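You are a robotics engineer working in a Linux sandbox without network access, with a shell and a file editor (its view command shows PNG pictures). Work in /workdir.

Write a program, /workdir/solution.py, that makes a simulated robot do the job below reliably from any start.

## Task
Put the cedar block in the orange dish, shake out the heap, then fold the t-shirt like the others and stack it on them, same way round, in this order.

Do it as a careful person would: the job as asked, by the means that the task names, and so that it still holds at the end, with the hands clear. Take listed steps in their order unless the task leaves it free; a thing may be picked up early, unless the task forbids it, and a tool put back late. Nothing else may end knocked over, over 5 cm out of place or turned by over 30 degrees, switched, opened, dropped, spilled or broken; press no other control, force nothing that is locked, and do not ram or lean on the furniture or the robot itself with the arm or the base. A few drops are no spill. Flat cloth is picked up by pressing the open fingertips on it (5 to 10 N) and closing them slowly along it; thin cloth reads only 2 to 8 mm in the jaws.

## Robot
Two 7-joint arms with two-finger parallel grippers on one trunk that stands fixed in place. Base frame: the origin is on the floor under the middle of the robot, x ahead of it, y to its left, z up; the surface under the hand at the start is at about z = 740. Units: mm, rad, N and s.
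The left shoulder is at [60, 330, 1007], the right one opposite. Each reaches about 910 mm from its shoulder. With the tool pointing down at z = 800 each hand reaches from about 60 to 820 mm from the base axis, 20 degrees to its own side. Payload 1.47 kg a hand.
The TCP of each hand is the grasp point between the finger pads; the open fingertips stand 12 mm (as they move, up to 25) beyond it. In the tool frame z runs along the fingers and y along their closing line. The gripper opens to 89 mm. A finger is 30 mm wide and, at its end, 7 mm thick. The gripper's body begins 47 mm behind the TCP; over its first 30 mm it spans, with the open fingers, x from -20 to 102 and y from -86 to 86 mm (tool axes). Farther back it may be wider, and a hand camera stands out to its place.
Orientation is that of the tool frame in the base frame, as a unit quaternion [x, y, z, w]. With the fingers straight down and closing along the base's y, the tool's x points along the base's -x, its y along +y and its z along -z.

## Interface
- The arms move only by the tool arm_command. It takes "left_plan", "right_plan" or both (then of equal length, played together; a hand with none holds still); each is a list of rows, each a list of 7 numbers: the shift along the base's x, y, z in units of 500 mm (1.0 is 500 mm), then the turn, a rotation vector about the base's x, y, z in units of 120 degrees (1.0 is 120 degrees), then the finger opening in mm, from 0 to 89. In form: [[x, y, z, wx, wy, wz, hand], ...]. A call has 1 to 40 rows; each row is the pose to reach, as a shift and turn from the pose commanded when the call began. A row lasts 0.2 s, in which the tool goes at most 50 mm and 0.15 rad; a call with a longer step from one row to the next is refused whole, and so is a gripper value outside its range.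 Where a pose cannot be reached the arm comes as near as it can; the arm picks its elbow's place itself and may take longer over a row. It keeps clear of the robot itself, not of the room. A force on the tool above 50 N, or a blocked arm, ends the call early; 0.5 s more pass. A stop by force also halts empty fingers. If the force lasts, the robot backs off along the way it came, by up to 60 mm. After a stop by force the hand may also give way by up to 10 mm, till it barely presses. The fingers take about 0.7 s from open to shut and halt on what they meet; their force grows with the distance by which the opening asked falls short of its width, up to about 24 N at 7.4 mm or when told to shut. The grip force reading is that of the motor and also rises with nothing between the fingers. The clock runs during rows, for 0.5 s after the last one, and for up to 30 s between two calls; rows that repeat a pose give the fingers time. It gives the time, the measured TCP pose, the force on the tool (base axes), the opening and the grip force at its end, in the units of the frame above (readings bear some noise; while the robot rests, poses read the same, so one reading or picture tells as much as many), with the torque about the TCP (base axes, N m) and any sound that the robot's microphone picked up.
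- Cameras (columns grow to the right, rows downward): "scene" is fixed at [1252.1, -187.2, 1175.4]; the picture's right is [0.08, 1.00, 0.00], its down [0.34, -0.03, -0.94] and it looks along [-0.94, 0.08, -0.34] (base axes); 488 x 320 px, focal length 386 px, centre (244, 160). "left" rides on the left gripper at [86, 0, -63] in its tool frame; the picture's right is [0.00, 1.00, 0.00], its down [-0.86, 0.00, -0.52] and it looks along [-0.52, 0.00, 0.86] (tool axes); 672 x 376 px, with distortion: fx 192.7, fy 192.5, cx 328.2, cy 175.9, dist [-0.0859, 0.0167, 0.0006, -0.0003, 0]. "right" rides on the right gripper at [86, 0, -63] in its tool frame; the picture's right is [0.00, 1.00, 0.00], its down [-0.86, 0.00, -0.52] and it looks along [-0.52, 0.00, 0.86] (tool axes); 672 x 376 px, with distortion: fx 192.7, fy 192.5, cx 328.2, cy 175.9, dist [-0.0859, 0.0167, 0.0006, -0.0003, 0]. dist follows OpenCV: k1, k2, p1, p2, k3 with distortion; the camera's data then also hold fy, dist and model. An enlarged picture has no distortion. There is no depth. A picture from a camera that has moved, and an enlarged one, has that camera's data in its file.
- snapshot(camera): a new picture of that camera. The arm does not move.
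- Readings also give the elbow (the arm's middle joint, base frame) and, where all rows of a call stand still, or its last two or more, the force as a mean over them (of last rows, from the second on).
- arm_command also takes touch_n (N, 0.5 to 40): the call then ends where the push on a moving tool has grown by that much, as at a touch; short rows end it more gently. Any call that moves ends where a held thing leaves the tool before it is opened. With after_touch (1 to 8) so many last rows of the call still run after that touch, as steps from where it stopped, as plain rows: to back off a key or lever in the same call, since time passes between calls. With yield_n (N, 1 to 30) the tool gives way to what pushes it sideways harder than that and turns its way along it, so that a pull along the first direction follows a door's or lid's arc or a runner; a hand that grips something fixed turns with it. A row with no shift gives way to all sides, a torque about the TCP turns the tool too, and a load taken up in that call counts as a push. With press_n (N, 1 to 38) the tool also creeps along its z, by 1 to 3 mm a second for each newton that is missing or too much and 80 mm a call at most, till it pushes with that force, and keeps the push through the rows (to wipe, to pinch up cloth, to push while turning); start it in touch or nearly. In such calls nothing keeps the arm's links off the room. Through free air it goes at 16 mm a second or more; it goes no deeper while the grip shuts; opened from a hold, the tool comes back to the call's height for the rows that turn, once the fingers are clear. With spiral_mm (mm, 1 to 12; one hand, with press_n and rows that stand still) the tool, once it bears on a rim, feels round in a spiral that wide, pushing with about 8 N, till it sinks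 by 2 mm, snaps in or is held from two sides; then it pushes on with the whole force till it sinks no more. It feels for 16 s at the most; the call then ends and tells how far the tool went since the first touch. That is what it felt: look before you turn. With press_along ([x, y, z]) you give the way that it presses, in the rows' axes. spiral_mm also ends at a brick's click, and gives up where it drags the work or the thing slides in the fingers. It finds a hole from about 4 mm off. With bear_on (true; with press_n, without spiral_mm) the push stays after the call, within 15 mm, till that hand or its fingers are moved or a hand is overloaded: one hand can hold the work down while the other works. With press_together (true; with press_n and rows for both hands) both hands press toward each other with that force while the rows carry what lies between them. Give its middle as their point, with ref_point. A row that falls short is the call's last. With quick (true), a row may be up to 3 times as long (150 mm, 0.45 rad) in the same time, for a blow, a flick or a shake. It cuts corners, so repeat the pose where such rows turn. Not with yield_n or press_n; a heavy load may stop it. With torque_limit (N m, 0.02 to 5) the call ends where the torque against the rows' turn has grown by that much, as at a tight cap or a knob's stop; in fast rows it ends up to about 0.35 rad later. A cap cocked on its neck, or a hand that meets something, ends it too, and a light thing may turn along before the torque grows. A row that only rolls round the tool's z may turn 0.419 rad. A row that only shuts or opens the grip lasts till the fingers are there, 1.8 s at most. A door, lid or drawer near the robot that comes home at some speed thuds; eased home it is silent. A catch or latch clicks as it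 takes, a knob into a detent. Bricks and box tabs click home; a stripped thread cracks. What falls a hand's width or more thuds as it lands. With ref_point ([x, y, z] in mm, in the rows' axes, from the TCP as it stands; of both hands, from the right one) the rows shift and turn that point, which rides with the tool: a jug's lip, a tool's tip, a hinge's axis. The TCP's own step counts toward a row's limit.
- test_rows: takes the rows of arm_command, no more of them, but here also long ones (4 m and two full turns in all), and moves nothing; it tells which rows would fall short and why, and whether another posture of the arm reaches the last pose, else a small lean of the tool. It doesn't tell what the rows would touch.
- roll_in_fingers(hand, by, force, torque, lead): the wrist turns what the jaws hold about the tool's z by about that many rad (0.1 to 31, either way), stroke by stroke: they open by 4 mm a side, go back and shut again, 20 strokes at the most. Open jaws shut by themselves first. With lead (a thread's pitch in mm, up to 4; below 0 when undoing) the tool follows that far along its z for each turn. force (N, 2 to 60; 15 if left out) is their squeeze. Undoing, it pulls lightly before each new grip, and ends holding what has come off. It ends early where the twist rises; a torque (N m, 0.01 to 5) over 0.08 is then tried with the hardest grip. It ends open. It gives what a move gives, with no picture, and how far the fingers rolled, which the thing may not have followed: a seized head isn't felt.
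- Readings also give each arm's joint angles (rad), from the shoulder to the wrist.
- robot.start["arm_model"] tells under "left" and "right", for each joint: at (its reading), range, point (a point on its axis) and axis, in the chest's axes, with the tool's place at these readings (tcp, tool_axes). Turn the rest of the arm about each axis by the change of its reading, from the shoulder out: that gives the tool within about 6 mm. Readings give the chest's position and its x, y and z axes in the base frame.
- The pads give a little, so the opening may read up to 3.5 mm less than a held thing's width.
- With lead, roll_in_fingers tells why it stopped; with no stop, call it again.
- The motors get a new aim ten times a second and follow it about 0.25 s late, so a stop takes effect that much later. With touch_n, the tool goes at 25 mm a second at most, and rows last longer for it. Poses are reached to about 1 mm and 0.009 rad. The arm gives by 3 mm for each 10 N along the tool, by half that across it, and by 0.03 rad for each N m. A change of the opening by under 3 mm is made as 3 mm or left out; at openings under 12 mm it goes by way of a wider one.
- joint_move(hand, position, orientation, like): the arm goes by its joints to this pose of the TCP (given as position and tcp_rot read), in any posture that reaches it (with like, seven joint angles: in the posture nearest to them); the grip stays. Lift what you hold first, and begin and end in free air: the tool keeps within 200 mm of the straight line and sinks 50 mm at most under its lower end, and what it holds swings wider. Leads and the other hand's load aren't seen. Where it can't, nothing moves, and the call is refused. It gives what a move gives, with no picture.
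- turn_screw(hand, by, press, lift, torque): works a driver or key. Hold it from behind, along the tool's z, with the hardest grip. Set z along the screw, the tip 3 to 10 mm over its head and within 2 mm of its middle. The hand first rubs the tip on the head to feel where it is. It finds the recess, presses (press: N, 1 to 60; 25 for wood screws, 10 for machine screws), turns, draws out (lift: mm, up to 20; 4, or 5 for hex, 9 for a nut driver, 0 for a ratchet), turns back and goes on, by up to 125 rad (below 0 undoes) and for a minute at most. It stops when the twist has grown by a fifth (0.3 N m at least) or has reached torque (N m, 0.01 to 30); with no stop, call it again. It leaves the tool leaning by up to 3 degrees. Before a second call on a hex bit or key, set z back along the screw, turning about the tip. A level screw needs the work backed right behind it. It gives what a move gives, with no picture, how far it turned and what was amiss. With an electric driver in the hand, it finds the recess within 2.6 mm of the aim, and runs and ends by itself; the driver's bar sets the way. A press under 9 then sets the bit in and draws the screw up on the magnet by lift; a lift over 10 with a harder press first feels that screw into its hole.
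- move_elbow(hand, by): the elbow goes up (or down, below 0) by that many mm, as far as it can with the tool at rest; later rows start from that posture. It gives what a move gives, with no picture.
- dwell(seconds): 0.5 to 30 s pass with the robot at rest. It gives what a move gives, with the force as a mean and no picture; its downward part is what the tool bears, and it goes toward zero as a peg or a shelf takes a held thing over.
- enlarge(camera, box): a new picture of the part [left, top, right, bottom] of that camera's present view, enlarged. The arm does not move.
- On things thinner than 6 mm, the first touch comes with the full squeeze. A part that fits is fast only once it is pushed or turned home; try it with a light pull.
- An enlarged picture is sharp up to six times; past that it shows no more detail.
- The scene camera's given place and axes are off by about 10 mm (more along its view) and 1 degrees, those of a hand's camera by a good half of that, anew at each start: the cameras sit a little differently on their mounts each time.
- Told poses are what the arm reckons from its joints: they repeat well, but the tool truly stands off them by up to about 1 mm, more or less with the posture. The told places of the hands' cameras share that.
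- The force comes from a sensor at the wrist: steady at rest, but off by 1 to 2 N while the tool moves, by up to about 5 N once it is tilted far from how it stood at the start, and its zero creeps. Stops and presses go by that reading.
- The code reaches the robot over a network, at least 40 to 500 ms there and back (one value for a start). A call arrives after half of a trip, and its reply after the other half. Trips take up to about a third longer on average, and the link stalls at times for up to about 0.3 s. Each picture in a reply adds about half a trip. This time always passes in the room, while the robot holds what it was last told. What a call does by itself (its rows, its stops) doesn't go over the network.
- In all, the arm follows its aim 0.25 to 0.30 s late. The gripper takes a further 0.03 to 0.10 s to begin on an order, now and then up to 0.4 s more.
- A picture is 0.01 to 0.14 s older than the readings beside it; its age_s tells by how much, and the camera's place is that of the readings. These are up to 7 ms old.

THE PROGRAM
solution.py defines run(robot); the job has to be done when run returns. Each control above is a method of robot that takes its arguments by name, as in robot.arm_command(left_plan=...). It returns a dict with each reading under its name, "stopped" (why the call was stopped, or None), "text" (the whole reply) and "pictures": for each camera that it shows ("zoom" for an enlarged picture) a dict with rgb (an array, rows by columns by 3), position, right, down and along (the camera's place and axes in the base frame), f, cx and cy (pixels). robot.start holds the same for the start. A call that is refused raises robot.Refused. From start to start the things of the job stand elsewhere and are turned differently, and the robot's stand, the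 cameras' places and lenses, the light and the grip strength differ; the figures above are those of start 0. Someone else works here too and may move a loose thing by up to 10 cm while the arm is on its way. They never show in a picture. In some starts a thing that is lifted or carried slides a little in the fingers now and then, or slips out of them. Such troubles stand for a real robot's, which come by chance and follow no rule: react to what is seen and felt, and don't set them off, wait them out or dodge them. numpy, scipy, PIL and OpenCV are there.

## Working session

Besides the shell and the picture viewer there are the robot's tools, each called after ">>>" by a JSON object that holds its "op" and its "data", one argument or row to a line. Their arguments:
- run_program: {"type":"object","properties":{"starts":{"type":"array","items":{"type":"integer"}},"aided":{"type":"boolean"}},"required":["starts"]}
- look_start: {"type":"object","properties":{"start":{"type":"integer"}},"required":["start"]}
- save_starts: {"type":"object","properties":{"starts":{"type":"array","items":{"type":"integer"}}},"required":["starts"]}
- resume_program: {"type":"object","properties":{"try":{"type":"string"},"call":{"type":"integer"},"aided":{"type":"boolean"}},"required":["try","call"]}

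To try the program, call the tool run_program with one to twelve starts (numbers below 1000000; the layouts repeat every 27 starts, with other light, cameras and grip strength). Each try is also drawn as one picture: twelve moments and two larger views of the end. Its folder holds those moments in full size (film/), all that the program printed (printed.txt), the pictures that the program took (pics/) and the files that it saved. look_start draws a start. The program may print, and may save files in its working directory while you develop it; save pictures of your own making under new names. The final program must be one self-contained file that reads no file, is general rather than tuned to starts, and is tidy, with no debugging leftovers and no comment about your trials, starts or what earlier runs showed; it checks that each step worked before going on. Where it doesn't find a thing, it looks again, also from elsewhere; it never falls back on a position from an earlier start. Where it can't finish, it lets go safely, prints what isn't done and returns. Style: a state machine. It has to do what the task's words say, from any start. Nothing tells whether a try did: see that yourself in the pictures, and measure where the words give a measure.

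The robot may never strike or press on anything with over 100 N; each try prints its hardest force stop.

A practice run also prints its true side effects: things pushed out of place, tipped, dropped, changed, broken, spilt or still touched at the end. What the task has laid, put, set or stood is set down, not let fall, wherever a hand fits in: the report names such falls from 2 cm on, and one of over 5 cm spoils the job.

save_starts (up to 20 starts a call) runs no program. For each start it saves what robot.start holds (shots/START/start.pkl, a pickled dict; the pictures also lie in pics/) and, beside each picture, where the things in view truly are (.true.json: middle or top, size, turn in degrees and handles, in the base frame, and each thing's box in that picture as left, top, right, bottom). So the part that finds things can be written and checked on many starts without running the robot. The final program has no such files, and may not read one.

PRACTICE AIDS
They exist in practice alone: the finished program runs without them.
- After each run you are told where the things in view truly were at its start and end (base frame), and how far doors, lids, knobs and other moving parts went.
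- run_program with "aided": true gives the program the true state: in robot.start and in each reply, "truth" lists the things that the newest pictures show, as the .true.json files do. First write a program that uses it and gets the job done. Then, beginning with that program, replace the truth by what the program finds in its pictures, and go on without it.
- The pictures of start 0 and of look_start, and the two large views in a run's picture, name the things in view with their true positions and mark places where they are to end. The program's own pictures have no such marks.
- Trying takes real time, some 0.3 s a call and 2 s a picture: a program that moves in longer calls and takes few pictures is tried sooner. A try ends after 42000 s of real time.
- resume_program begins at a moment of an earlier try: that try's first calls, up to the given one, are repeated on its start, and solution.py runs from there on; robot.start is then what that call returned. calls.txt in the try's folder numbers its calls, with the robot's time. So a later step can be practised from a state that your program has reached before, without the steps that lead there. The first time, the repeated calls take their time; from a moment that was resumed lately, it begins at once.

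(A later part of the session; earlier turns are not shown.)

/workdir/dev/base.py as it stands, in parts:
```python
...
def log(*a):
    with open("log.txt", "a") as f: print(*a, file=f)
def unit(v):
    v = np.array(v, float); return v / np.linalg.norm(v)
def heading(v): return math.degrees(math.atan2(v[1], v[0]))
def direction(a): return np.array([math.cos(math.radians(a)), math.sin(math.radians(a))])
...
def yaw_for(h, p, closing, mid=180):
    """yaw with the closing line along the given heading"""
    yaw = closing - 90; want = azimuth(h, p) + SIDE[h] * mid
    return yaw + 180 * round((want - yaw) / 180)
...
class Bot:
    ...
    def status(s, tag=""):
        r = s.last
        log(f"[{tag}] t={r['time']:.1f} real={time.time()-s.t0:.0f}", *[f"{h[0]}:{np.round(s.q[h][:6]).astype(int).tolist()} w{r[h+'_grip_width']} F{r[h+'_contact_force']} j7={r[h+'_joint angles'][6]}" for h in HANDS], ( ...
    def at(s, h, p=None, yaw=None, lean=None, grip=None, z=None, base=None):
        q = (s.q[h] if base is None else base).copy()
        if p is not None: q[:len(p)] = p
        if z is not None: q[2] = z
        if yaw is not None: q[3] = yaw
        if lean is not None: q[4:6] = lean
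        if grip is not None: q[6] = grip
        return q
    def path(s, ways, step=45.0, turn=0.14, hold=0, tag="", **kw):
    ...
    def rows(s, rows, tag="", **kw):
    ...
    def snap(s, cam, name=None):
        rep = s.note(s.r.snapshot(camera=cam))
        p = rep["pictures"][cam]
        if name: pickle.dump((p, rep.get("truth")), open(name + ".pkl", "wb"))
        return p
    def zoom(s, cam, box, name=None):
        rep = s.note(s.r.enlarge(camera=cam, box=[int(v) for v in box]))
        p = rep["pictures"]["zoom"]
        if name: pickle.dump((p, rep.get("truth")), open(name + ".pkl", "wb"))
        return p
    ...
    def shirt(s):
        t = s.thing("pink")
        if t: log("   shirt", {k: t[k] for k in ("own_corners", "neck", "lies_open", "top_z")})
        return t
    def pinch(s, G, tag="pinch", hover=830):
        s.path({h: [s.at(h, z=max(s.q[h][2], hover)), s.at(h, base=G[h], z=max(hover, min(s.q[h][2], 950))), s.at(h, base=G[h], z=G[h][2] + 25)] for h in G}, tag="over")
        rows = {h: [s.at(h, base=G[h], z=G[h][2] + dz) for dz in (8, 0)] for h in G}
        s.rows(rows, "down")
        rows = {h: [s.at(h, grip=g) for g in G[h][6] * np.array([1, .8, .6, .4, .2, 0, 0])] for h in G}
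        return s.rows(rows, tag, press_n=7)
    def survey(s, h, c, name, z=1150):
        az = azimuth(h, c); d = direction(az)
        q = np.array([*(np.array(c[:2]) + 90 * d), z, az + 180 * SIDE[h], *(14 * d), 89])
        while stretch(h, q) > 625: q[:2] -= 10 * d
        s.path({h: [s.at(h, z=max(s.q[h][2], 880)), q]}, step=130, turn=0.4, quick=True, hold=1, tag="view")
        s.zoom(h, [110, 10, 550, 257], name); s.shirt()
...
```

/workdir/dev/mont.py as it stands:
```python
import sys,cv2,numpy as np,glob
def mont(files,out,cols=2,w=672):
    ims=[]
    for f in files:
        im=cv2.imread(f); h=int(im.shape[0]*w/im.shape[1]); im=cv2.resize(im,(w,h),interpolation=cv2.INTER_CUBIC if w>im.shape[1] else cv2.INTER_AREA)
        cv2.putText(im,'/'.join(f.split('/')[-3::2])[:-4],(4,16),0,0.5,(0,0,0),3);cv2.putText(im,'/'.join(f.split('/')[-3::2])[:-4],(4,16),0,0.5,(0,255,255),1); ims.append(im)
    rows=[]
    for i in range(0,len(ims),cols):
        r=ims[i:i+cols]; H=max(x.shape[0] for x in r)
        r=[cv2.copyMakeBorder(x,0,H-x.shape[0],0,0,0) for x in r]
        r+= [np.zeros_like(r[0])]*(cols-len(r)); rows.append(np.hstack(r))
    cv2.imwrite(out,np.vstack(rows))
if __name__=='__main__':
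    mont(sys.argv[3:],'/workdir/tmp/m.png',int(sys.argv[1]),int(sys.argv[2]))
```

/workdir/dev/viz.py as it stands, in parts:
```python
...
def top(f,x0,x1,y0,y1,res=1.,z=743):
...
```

View /workdir/tmp/m.png

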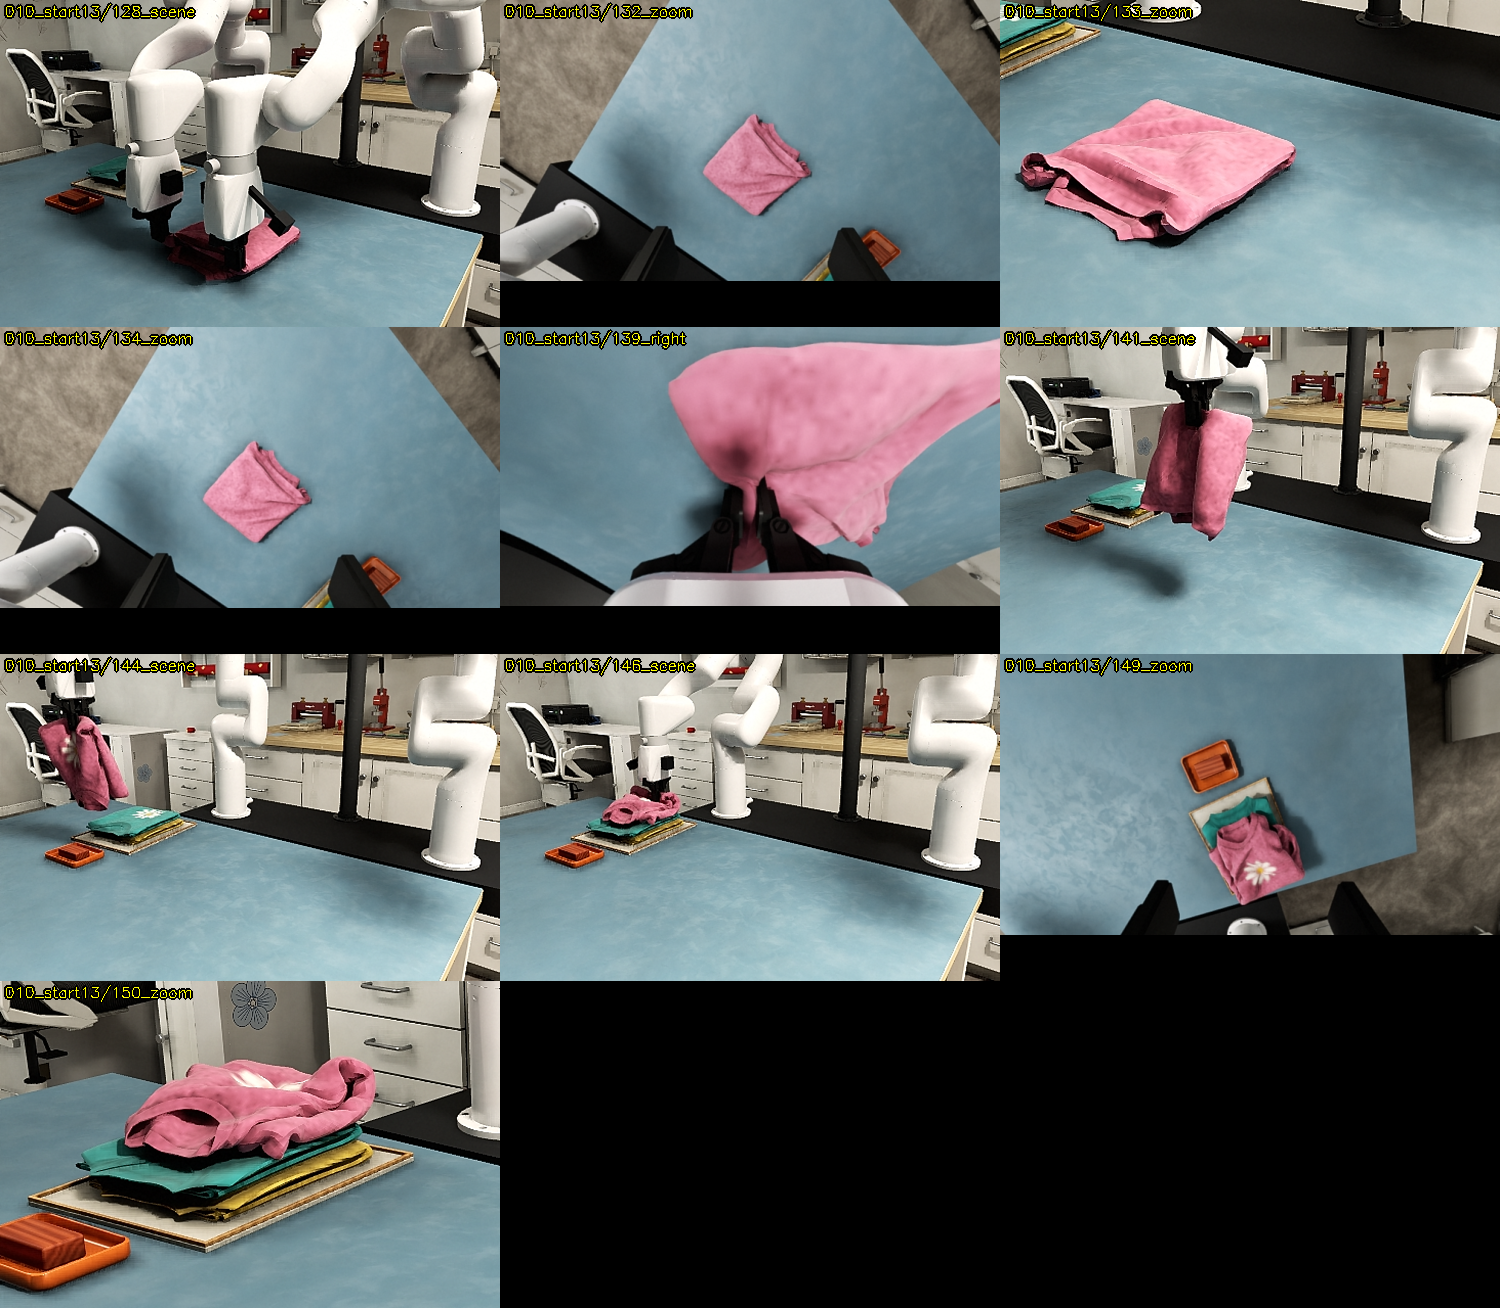

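```bash
cd /workdir; R=runs/010_start13; sed -n 8,12p $R/log.txt | cut -c1-330; python3 - <<E
import sys,glob; sys.path.insert(0,'dev')
from viz import *
a=top('$R/a.pkl',360,680,-130,190,res=0.6,z=755); b=top('$R/b.pkl',200,520,-590,-270,res=0.6,z=800)
cv2.imwrite('tmp/m.png',np.hstack([a,b]))
E
grep -n . $R/calls.txt | sed -n '100,112p' | tr '\n' ';'
```

```text
[over] t=164.7 real=79 l:[213, 147, 770, 268, 0, 0] w39.6 F[0.1, 0.1, 0.2] j7=2.135 r:[200, -37, 770, -272, 0, 0] w38.8 F[-0.4, 0.3, 0.4] j7=2.74 
[down] t=165.8 real=93 l:[214, 148, 744, 268, 0, 0] w39.6 F[-0.7, 1.0, 3.7] j7=2.142 r:[200, -36, 745, -273, 0, 0] w38.8 F[-0.4, 0.3, 2.6] j7=2.745 
[pinch] t=173.4 real=274 l:[216, 147, 744, 268, 1, 0] w2.0 F[0.6, 0.2, 7.3] j7=2.133 r:[201, -34, 744, -273, 0, 0] w2.8 F[0.9, -0.5, 6.9] j7=2.742 
[arc] t=177.0 real=358 l:[596, 114, 764, 268, 0, 0] w2.0 F[0.1, 0.3, -0.3] j7=2.039 r:[597, -64, 762, -272, 0, 0] w2.4 F[-0.4, 0.3, 0.1] j7=1.918 
[release] t=179.4 real=395 l:[643, 110, 825, 268, 0, 0] w20.0 F[0.2, 0.3, -0.4] j7=1.983 r:[643, -64, 826, -272, 0, 0] w19.6 F[-0.4, 0.1, -0.2] j7=1.908 
100:100 181.4 s arm_command;101:101 183.8 s arm_command;102:102 183.9 s enlarge;103:103 184.1 s enlarge;104:104 184.2 s enlarge;105:105 187.5 s arm_command;106:106 188.5 s arm_command;107:107 192.7 s arm_command;108:108 192.8 s snapshot;109:109 195.7 s arm_command;110:110 195.8 s snapshot;111:111 201.3 s arm_command;112:112 202.6 s arm_command;
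```

View /workdir/tmp/m.png

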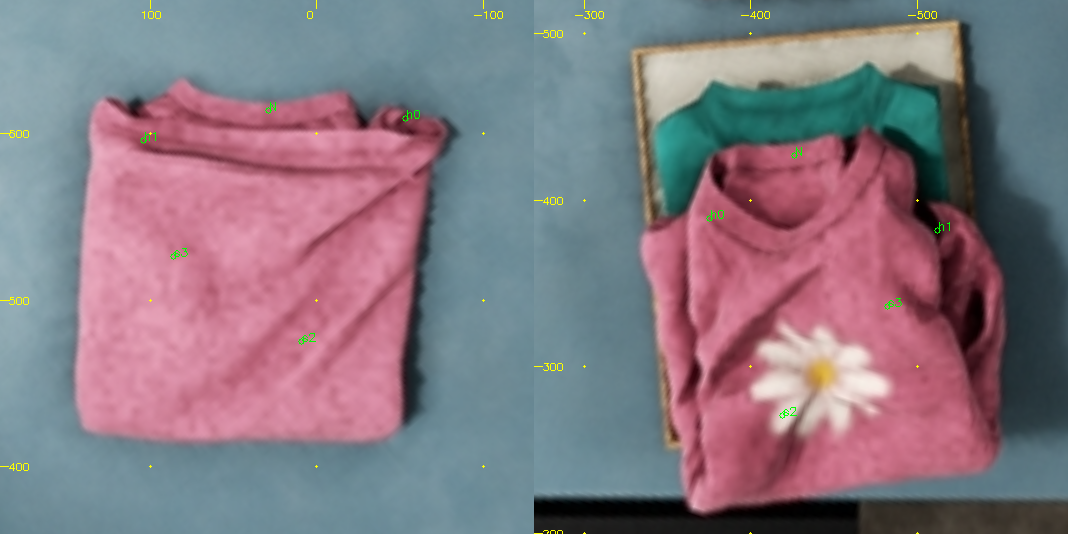

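```bash
cd /workdir; R=runs/010_start13; grep -n -i -e stopp -e reach $R/log.txt | cut -c1-330; sed -n '1,3p;13,20p' $R/log.txt | sed 's/ j7=[-0-9.]*//g' | cut -c1-200; sed -n '84,99p' $R/calls.txt | tr '\n' ';'; tail -3 runs/009_start13/log.txt | cut -c1-300; tail -3 runs/009_start13/calls.txt
```

```text
6:[set] t=154.3 real=46 l:[381, 478, 1049, 175, 0, 0] w88.8 F[0.1, 0.1, 0.1] j7=0.016 r:[567, -404, 747, -87, 0, 0] w38.0 F[-0.4, 0.3, 0.7] j7=-1.072 stopped in row 6 (right hand): the force on the tool changed by as muc
[start] t=141.8 real=0 l:[491, -17, 1152, 141, 11, -8] w88.8 F[-0.2, -0.1, -0.1] r:[381, -479, 1051, -175, 0, 0] w88.4 F[-0.4, 0.1, 0.2] 
[park] t=144.3 real=8 l:[381, 478, 1049, 175, 0, 0] w88.8 F[0.2, 0.2, -0.3] r:[381, -479, 1051, -175, 0, 0] w88.4 F[-0.3, 0.1, 0.2] 
[block] t=147.1 real=15 l:[381, 478, 1049, 175, 0, 0] w88.8 F[0.1, 0.1, -0.1] r:[362, -435, 791, -175, 0, 0] w60.0 F[-0.4, 0.1, 0.2] 
[park] t=181.4 real=400 l:[379, 480, 1051, 175, 0, 0] w20.0 F[-0.1, 0.0, -0.1] r:[643, -63, 826, -272, 0, 0] w19.6 F[-0.5, 0.4, 0.3] 
[view] t=183.8 real=407 l:[380, 480, 1050, 175, 0, 0] w20.0 F[0.4, 0.4, -0.1] r:[533, 76, 1150, -140, 11, 9] w88.8 F[-0.4, 0.2, 0.0] 
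   shirt {'own_corners': [[609.0, -53.0, 765.0], [596.0, 104.0, 759.0], [475.0, 9.0, 751.0], [526.0, 86.0, 755.0]], 'neck': [614.0, 29.0, 744.0], 'lies_open': 0.28, 'top_z': 778.0}
fold end 415.0
[over] t=187.5 real=428 l:[380, 480, 1050, 175, 0, 0] w20.0 F[0.3, 0.0, 0.0] r:[430, 37, 770, -92, 4, 0] w60.0 F[-0.4, -0.1, 0.2] 
[down] t=188.5 real=453 l:[380, 480, 1050, 175, 0, 0] w20.0 F[0.1, 0.1, -0.1] r:[432, 39, 747, -92, 4, 0] w60.0 F[-0.4, -0.1, 1.5] 
[pinch] t=192.7 real=593 l:[380, 480, 1050, 175, 0, 0] w20.0 F[0.2, 0.1, -0.2] r:[435, 40, 749, -93, 5, 0] w10.0 F[1.2, -0.6, 7.8] 
[lift] t=195.7 real=686 l:[380, 480, 1050, 175, 0, 0] w20.0 F[0.1, 0.1, -0.3] r:[578, 31, 1036, -93, -1, 0] w9.2 F[-0.2, 0.0, 0.0] 
84 141.5 s arm_command;85 141.6 s enlarge;86 141.8 s snapshot;87 144.3 s arm_command;88 147.1 s arm_command;89 148.8 s arm_command;90 152.4 s arm_command;91 154.3 s arm_command;92 156.1 s arm_command;93 162.7 s arm_command;94 164.7 s arm_command;95 165.8 s arm_command;96 173.4 s arm_command;97 177.0 s arm_command;98 177.1 s snapshot;99 179.4 s arm_command;[release] t=134.7 real=544 l:[242, 16, 817, 177, 1, 30] w20.0 F[0.0, 0.8, -0.4] j7=1.192 r:[382, -479, 1051, -175, 0, 0] w88.8 F[-0.4, 0.2, 0.2] j7=0.087 
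[view] t=137.1 real=550 l:[490, -18, 1149, 142, 11, -9] w88.8 F[0.3, -0.2, -0.3] j7=-0.026 r:[382, -480, 1051, -175, 0, 0] w88.8 F[-0.5, 0.2, 0.2] j7=0.087 
   shirt {'own_corners': [[201.0, -15.0, 744.0], [224.0, 135.0, 747.0], [484.0, 8.0, 752.0], [532.0, 83.0, 759.0]], 'neck': [624.0, 32.0, 744.0], 'lies_open': 0.54, 'top_z': 786.0}
84 137.1 s arm_command
85 137.2 s enlarge
86 137.4 s snapshot
```

```bash
cd /workdir; cat >> dev/base.py <<'E'
def variant(name):
    for k in range(99):
        try:
            os.close(os.open(f"/workdir/tmp/var_{name}_{k}", os.O_CREAT | os.O_EXCL)); return k
        except FileExistsError: pass
def project(p, P):
    Q = np.atleast_2d(P) - p["position"]
    return np.c_[p["cx"] + p["f"] * (Q @ p["right"]) / (Q @ p["along"]), p["cy"] + p["f"] * (Q @ p["down"]) / (Q @ p["along"])]
E
cat > dev/e8.py <<'E'
def run(robot):
    b = Bot(robot); b.status("start"); var = variant("e8"); log("variant", var)
    u = unit([1, -0.03]); h = "right"
    p = b.zoom("right", [110, 10, 550, 257])
    xs = np.arange(330, 520.); uv = project(p, np.c_[xs, np.full_like(xs, 44), np.full_like(xs, 750)]).astype(int)
    c = p["rgb"][uv[:, 1], uv[:, 0]].astype(int); xf = xs[np.argmax(c[:, 0] - c[:, 1] > 25)]
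    log("fold end", xf)
    f = np.array([xf, 44]); yaw = yaw_for(h, f, heading(u), 90)
    if var in (0, 1):
        g, d, tilt = [(36, 4, 6), (40, -3, 8)][var]
        p = f + d * u
        b.pinch({h: np.array([*p, 744.5, yaw, *(tilt * u), g])})
    else:
        tilt = 35; s, c = math.sin(math.radians(tilt)), math.cos(math.radians(tilt))
        def pose(x, g, dz=0): return np.array([*(f + (x + g / 2 * c) * u), 740 + (g / 2 + 7) * s + dz, yaw, *(tilt * u), g])
        b.path({h: [b.at(h, base=pose(-14, 36), z=900), pose(-14, 36, 15)]}, tag="over")
        b.path({h: [pose(-14, 36, -8)]}, step=4, touch_n=2, tag="touch")
        dz = b.q[h][2] - pose(-14, 36)[2]; log("dz", dz)
        b.path({h: [pose(22, 36, dz)]}, step=9, tag="slide")
        b.snap("right")
        b.rows({h: [pose(22, g, dz + 0.5) for g in (28, 20, 12, 6)] + [b.at(h, base=pose(22, 6, dz + 0.5), grip=0)] * 2}, "pinch")
        p = f + 15 * u
    b.snap("right")
    b.path({h: [b.at(h, p + 15 * u, z=820, lean=(0, 0)), b.at(h, p + 80 * u, z=920, lean=(0, 0)), b.at(h, p + 150 * u, z=1040, lean=(0, 0))]}, step=40, tag="lift")
    b.snap("scene"); t = b.shirt()
    if b.last["right_grip_width"] < 1: return
    pc = np.array([362., -433]); pu = direction(7)
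    y2 = yaw - 180 + 7 - heading(u)
    b.path({h: [b.at(h, pc + 150 * pu, z=1040, yaw=y2)]}, step=45, turn=0.145, tag="carry")
    b.shirt()
    b.path({h: [b.at(h, pc + 135 * pu, z=1000), b.at(h, pc - 10 * pu, z=865), b.at(h, pc - 70 * pu, z=812), b.at(h, pc - 98 * pu, z=797)]}, step=30, tag="lay")
    b.zoom("scene", [60, 110, 220, 215])
    e = b.q[h].copy()
    b.path({h: [b.at(h, base=e, grip=24), b.at(h, e[:2] - pu * 12, base=e, grip=28, z=e[2] + 12), b.at(h, e[:2] - pu * 28, base=e, grip=28, z=e[2] + 20), b.at(h, e[:2] - pu * 35, base=e, grip=28, z=e[2] + 70)]}, step=20, tag="release")
    b.survey("right", pc, "b", z=1050); b.zoom("scene", [60, 110, 220, 215])
E
cat dev/base.py dev/e8.py > solution.py
```

```text
(no output)
```

>>> {"op": "resume_program", "data": {
  "try": "runs/010_start13",
  "call": 104,
  "aided": true
}}

```text
start 13: the program ran to its end; ended at 208 s after 15 calls; force stops 0; side effects: none; picture: runs/011_start13/film.png
truly, at the start (base frame, mm): cedar block middle [363.0, -434.0, 796.0], turned -175.0 degrees; orange dish top [567.0, -404.0, 743.0], turned -87.0 degrees; pink daisy t-shirt middle [567.0, 263.0, 772.0], its own corners (two of the hem, then the upper outer ends) [[588.0, 186.0, 741.0], [565.0, 255.0, 741.0], [653.0, 332.0, 741.0], [504.0, 193.0, 741.0]], the middle of its top edge [572.0, 349.0, 745.0], 20% lying open; folded teal t-shirt middle [362.0, -433.0, 776.0], turned -83.0 degrees; folded yellow t-shirt middle [362.0, -426.0, 755.0], turned -86.0 degrees; shirt tray middle [359.0, -431.0, 744.0], turned -85.0 degrees; orange dish middle [567.0, -404.0, 748.0], turned -87.0 degrees
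truly, at the end (base frame, mm): cedar block middle [568.0, -406.0, 754.0], turned -88.0 degrees; orange dish top [567.0, -404.0, 743.0], turned -87.0 degrees; pink daisy t-shirt middle [348.0, -432.0, 803.0], its own corners (two of the hem, then the upper outer ends) [[445.0, -347.0, 791.0], [424.0, -501.0, 803.0], [350.0, -408.0, 801.0], [376.0, -479.0, 813.0]], the middle of its top edge [455.0, -407.0, 788.0], 27% lying open; folded teal t-shirt middle [362.0, -433.0, 776.0], turned -83.0 degrees; folded yellow t-shirt middle [362.0, -426.0, 755.0], turned -86.0 degrees; shirt tray middle [359.0, -431.0, 744.0], turned -85.0 degrees; orange dish middle [567.0, -404.0, 748.0], turned -87.0 degrees
```

>>> {"op": "resume_program", "data": {
  "try": "runs/010_start13",
  "call": 104,
  "aided": true
}}

```text
start 13: the program ran to its end; ended at 214 s after 15 calls; force stops 0; side effects: none; picture: runs/012_start13/film.png
truly, at the start (base frame, mm): cedar block middle [363.0, -434.0, 796.0], turned -175.0 degrees; orange dish top [567.0, -404.0, 743.0], turned -87.0 degrees; pink daisy t-shirt middle [567.0, 263.0, 772.0], its own corners (two of the hem, then the upper outer ends) [[588.0, 186.0, 741.0], [565.0, 255.0, 741.0], [653.0, 332.0, 741.0], [504.0, 193.0, 741.0]], the middle of its top edge [572.0, 349.0, 745.0], 20% lying open; folded teal t-shirt middle [362.0, -433.0, 776.0], turned -83.0 degrees; folded yellow t-shirt middle [362.0, -426.0, 755.0], turned -86.0 degrees; shirt tray middle [359.0, -431.0, 744.0], turned -85.0 degrees; orange dish middle [567.0, -404.0, 748.0], turned -87.0 degrees
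truly, at the end (base frame, mm): cedar block middle [568.0, -406.0, 754.0], turned -88.0 degrees; orange dish top [567.0, -404.0, 743.0], turned -87.0 degrees; pink daisy t-shirt middle [360.0, -436.0, 808.0], its own corners (two of the hem, then the upper outer ends) [[435.0, -386.0, 796.0], [390.0, -509.0, 792.0], [356.0, -405.0, 824.0], [410.0, -475.0, 812.0]], the middle of its top edge [464.0, -427.0, 792.0], 23% lying open; folded teal t-shirt middle [362.0, -433.0, 776.0], turned -83.0 degrees; folded yellow t-shirt middle [362.0, -426.0, 755.0], turned -86.0 degrees; shirt tray middle [359.0, -431.0, 744.0], turned -85.0 degrees; orange dish middle [567.0, -404.0, 748.0], turned -87.0 degrees
```

>>> {"op": "resume_program", "data": {
  "try": "runs/010_start13",
  "call": 104,
  "aided": true
}}

```text
start 13: the program crashed; ended at 201 s after 11 calls; force stops 0; side effects: daisy tee is still touched; picture: runs/013_start13/film.png
truly, at the start (base frame, mm): cedar block middle [363.0, -434.0, 796.0], turned -175.0 degrees; orange dish top [567.0, -404.0, 743.0], turned -87.0 degrees; pink daisy t-shirt middle [567.0, 263.0, 772.0], its own corners (two of the hem, then the upper outer ends) [[588.0, 186.0, 741.0], [565.0, 255.0, 741.0], [653.0, 332.0, 741.0], [504.0, 193.0, 741.0]], the middle of its top edge [572.0, 349.0, 745.0], 20% lying open; folded teal t-shirt middle [362.0, -433.0, 776.0], turned -83.0 degrees; folded yellow t-shirt middle [362.0, -426.0, 755.0], turned -86.0 degrees; shirt tray middle [359.0, -431.0, 744.0], turned -85.0 degrees; orange dish middle [567.0, -404.0, 748.0], turned -87.0 degrees
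truly, at the end (base frame, mm): cedar block middle [568.0, -406.0, 754.0], turned -88.0 degrees; orange dish top [567.0, -404.0, 743.0], turned -87.0 degrees; pink daisy t-shirt middle [516.0, -396.0, 965.0], its own corners (two of the hem, then the upper outer ends) [[493.0, -361.0, 837.0], [548.0, -450.0, 852.0], [509.0, -373.0, 993.0], [518.0, -435.0, 950.0]], the middle of its top edge [510.0, -390.0, 851.0], 10% lying open; orange dish middle [567.0, -404.0, 748.0], turned -87.0 degrees; folded teal t-shirt middle [362.0, -433.0, 776.0], turned -83.0 degrees; folded yellow t-shirt middle [362.0, -426.0, 755.0], turned -86.0 degrees; shirt tray middle [359.0, -431.0, 744.0], turned -85.0 degrees
Traceback (most recent call last):
  File "solution.py", line 182, in run
    b.path({h: [b.at(h, pc + 150 * pu, z=1040, yaw=y2)]}, step=45, turn=0.145, tag="carry")
    ~~~~~~^^^^^^^^^^^^^^^^^^^^^^^^^^^^^^^^^^^^^^^^^^^^^^^^^^^^^^^^^^^^^^^^^^^^^^^^^^^^^^^^^
  File "solution.py", line 84, in path
    return s.rows(rows, tag, **kw)
           ~~~~~~^^^^^^^^^^^^^^^^^
  File "solution.py", line 96, in rows
    rep = s.r.arm_command(**{h + "_plan": s.enc(h, rows[h][a:e]) for h in rows}, **kw)
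Refused: row 1 steps farther than a row can; nothing moved
```

```bash
cd /workdir; F=""; for R in $(ls -d runs/* | tail -3); do echo $R; stat -c '%y' $R/solution.py $R/log.txt; grep -v -e over -e down -e view -e park $R/log.txt | sed 's/ j7=[-0-9.]*//g; s/l:\[.*r:\[/r:[/' | cut -c1-200; F="$F $(ls $R/pics/*.png | tail -5)"; done;  python3 dev/mont.py 5 330 $F
```

```text
runs/011_start13
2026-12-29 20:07:48.415605876 +0000
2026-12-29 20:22:09.356974189 +0000
[start] t=184.2 real=0 r:[533, 76, 1150, -140, 11, 9] w88.8 F[-0.3, 0.1, 0.2] 
variant 0
fold end 415.0
[pinch] t=191.9 real=118 r:[421, 45, 746, -92, 7, 0] w5.6 F[0.2, -0.9, 7.3] 
[lift] t=194.6 real=178 r:[567, 38, 1035, -92, 0, 0] w4.4 F[-0.1, 0.2, -0.3] 
   shirt {'own_corners': [[572.0, -15.0, 838.0], [566.0, 108.0, 837.0], [572.0, 7.0, 962.0], [568.0, 73.0, 917.0]], 'neck': [553.0, 23.0, 826.0], 'lies_open': 0.1, 'top_z': 1056.0}
[carry] t=200.2 real=322 r:[511, -415, 1041, -263, -1, 0] w4.0 F[-0.4, -0.1, -0.3] 
   shirt {'own_corners': [[497.0, -375.0, 840.0], [480.0, -491.0, 837.0], [499.0, -390.0, 949.0], [519.0, -452.0, 922.0]], 'neck': [512.0, -403.0, 829.0], 'lies_open': 0.11, 'top_z': 1060.0}
[lay] t=203.9 real=413 r:[266, -445, 798, -263, 0, 0] w4.0 F[1.9, 0.4, 3.2] 
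[release] t=206.1 real=455 r:[230, -449, 866, -263, 0, 0] w28.0 F[-0.4, -0.2, 0.3] 
   shirt {'own_corners': [[445.0, -347.0, 791.0], [424.0, -501.0, 803.0], [350.0, -408.0, 801.0], [376.0, -479.0, 813.0]], 'neck': [455.0, -407.0, 788.0], 'lies_open': 0.27, 'top_z': 836.0}
runs/012_start13
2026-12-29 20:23:33.512601092 +0000
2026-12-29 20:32:25.234833579 +0000
[start] t=184.2 real=0 r:[533, 76, 1150, -140, 11, 9] w88.8 F[-0.3, 0.1, 0.2] 
variant 1
fold end 415.0
[pinch] t=196.3 real=213 r:[413, 45, 744, -92, 8, 0] w8.8 F[-1.0, 0.2, 6.8] 
[lift] t=198.9 real=267 r:[562, 37, 1034, -92, 0, -1] w3.6 F[-0.1, 0.0, -0.4] 
   shirt {'own_corners': [[574.0, -21.0, 815.0], [552.0, 108.0, 829.0], [560.0, 13.0, 964.0], [562.0, 76.0, 912.0]], 'neck': [551.0, 27.0, 823.0], 'lies_open': 0.1, 'top_z': 1049.0}
[carry] t=204.9 real=393 r:[510, -415, 1040, -263, 0, -1] w3.6 F[0.1, -0.1, -0.2] 
   shirt {'own_corners': [[444.0, -367.0, 812.0], [459.0, -486.0, 827.0], [510.0, -382.0, 941.0], [518.0, -452.0, 890.0]], 'neck': [534.0, -392.0, 829.0], 'lies_open': 0.12, 'top_z': 1054.0}
[lay] t=208.4 real=477 r:[266, -445, 797, -263, 0, -1] w3.6 F[0.6, 0.0, 1.2] 
[release] t=210.8 real=523 r:[230, -449, 868, -263, 0, -1] w27.6 F[-0.5, -0.2, 0.4] 
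   shirt {'own_corners': [[435.0, -386.0, 796.0], [390.0, -509.0, 792.0], [356.0, -405.0, 824.0], [410.0, -475.0, 812.0]], 'neck': [464.0, -427.0, 792.0], 'lies_open': 0.23, 'top_z': 843.0}
runs/013_start13
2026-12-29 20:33:53.955597357 +0000
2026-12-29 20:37:46.384724832 +0000
[start] t=184.2 real=0 r:[533, 76, 1150, -140, 11, 9] w88.8 F[-0.3, 0.1, 0.2] 
variant 2
fold end 415.0
[touch] t=188.9 real=38 r:[416, 43, 754, -92, 35, -1] w36.4 F[-0.5, 0.1, 1.7] stopped in row 6 (right hand): the force on the tool changed by as muc
dz -0.6244481632037377
[slide] t=190.3 real=62 r:[452, 43, 754, -92, 35, -1] w36.4 F[-0.6, 0.2, 0.5] 
[pinch] t=192.9 real=134 r:[441, 44, 749, -92, 35, -1] w7.2 F[1.2, -0.2, 5.4] 
[lift] t=196.1 real=225 r:[578, 38, 1036, -92, 0, 0] w6.8 F[-0.2, -0.1, -0.2] 
   shirt {'own_corners': [[597.0, -14.0, 840.0], [592.0, 93.0, 859.0], [576.0, 13.0, 993.0], [589.0, 79.0, 948.0]], 'neck': [582.0, 29.0, 848.0], 'lies_open': 0.1, 'top_z': 1059.0}
```

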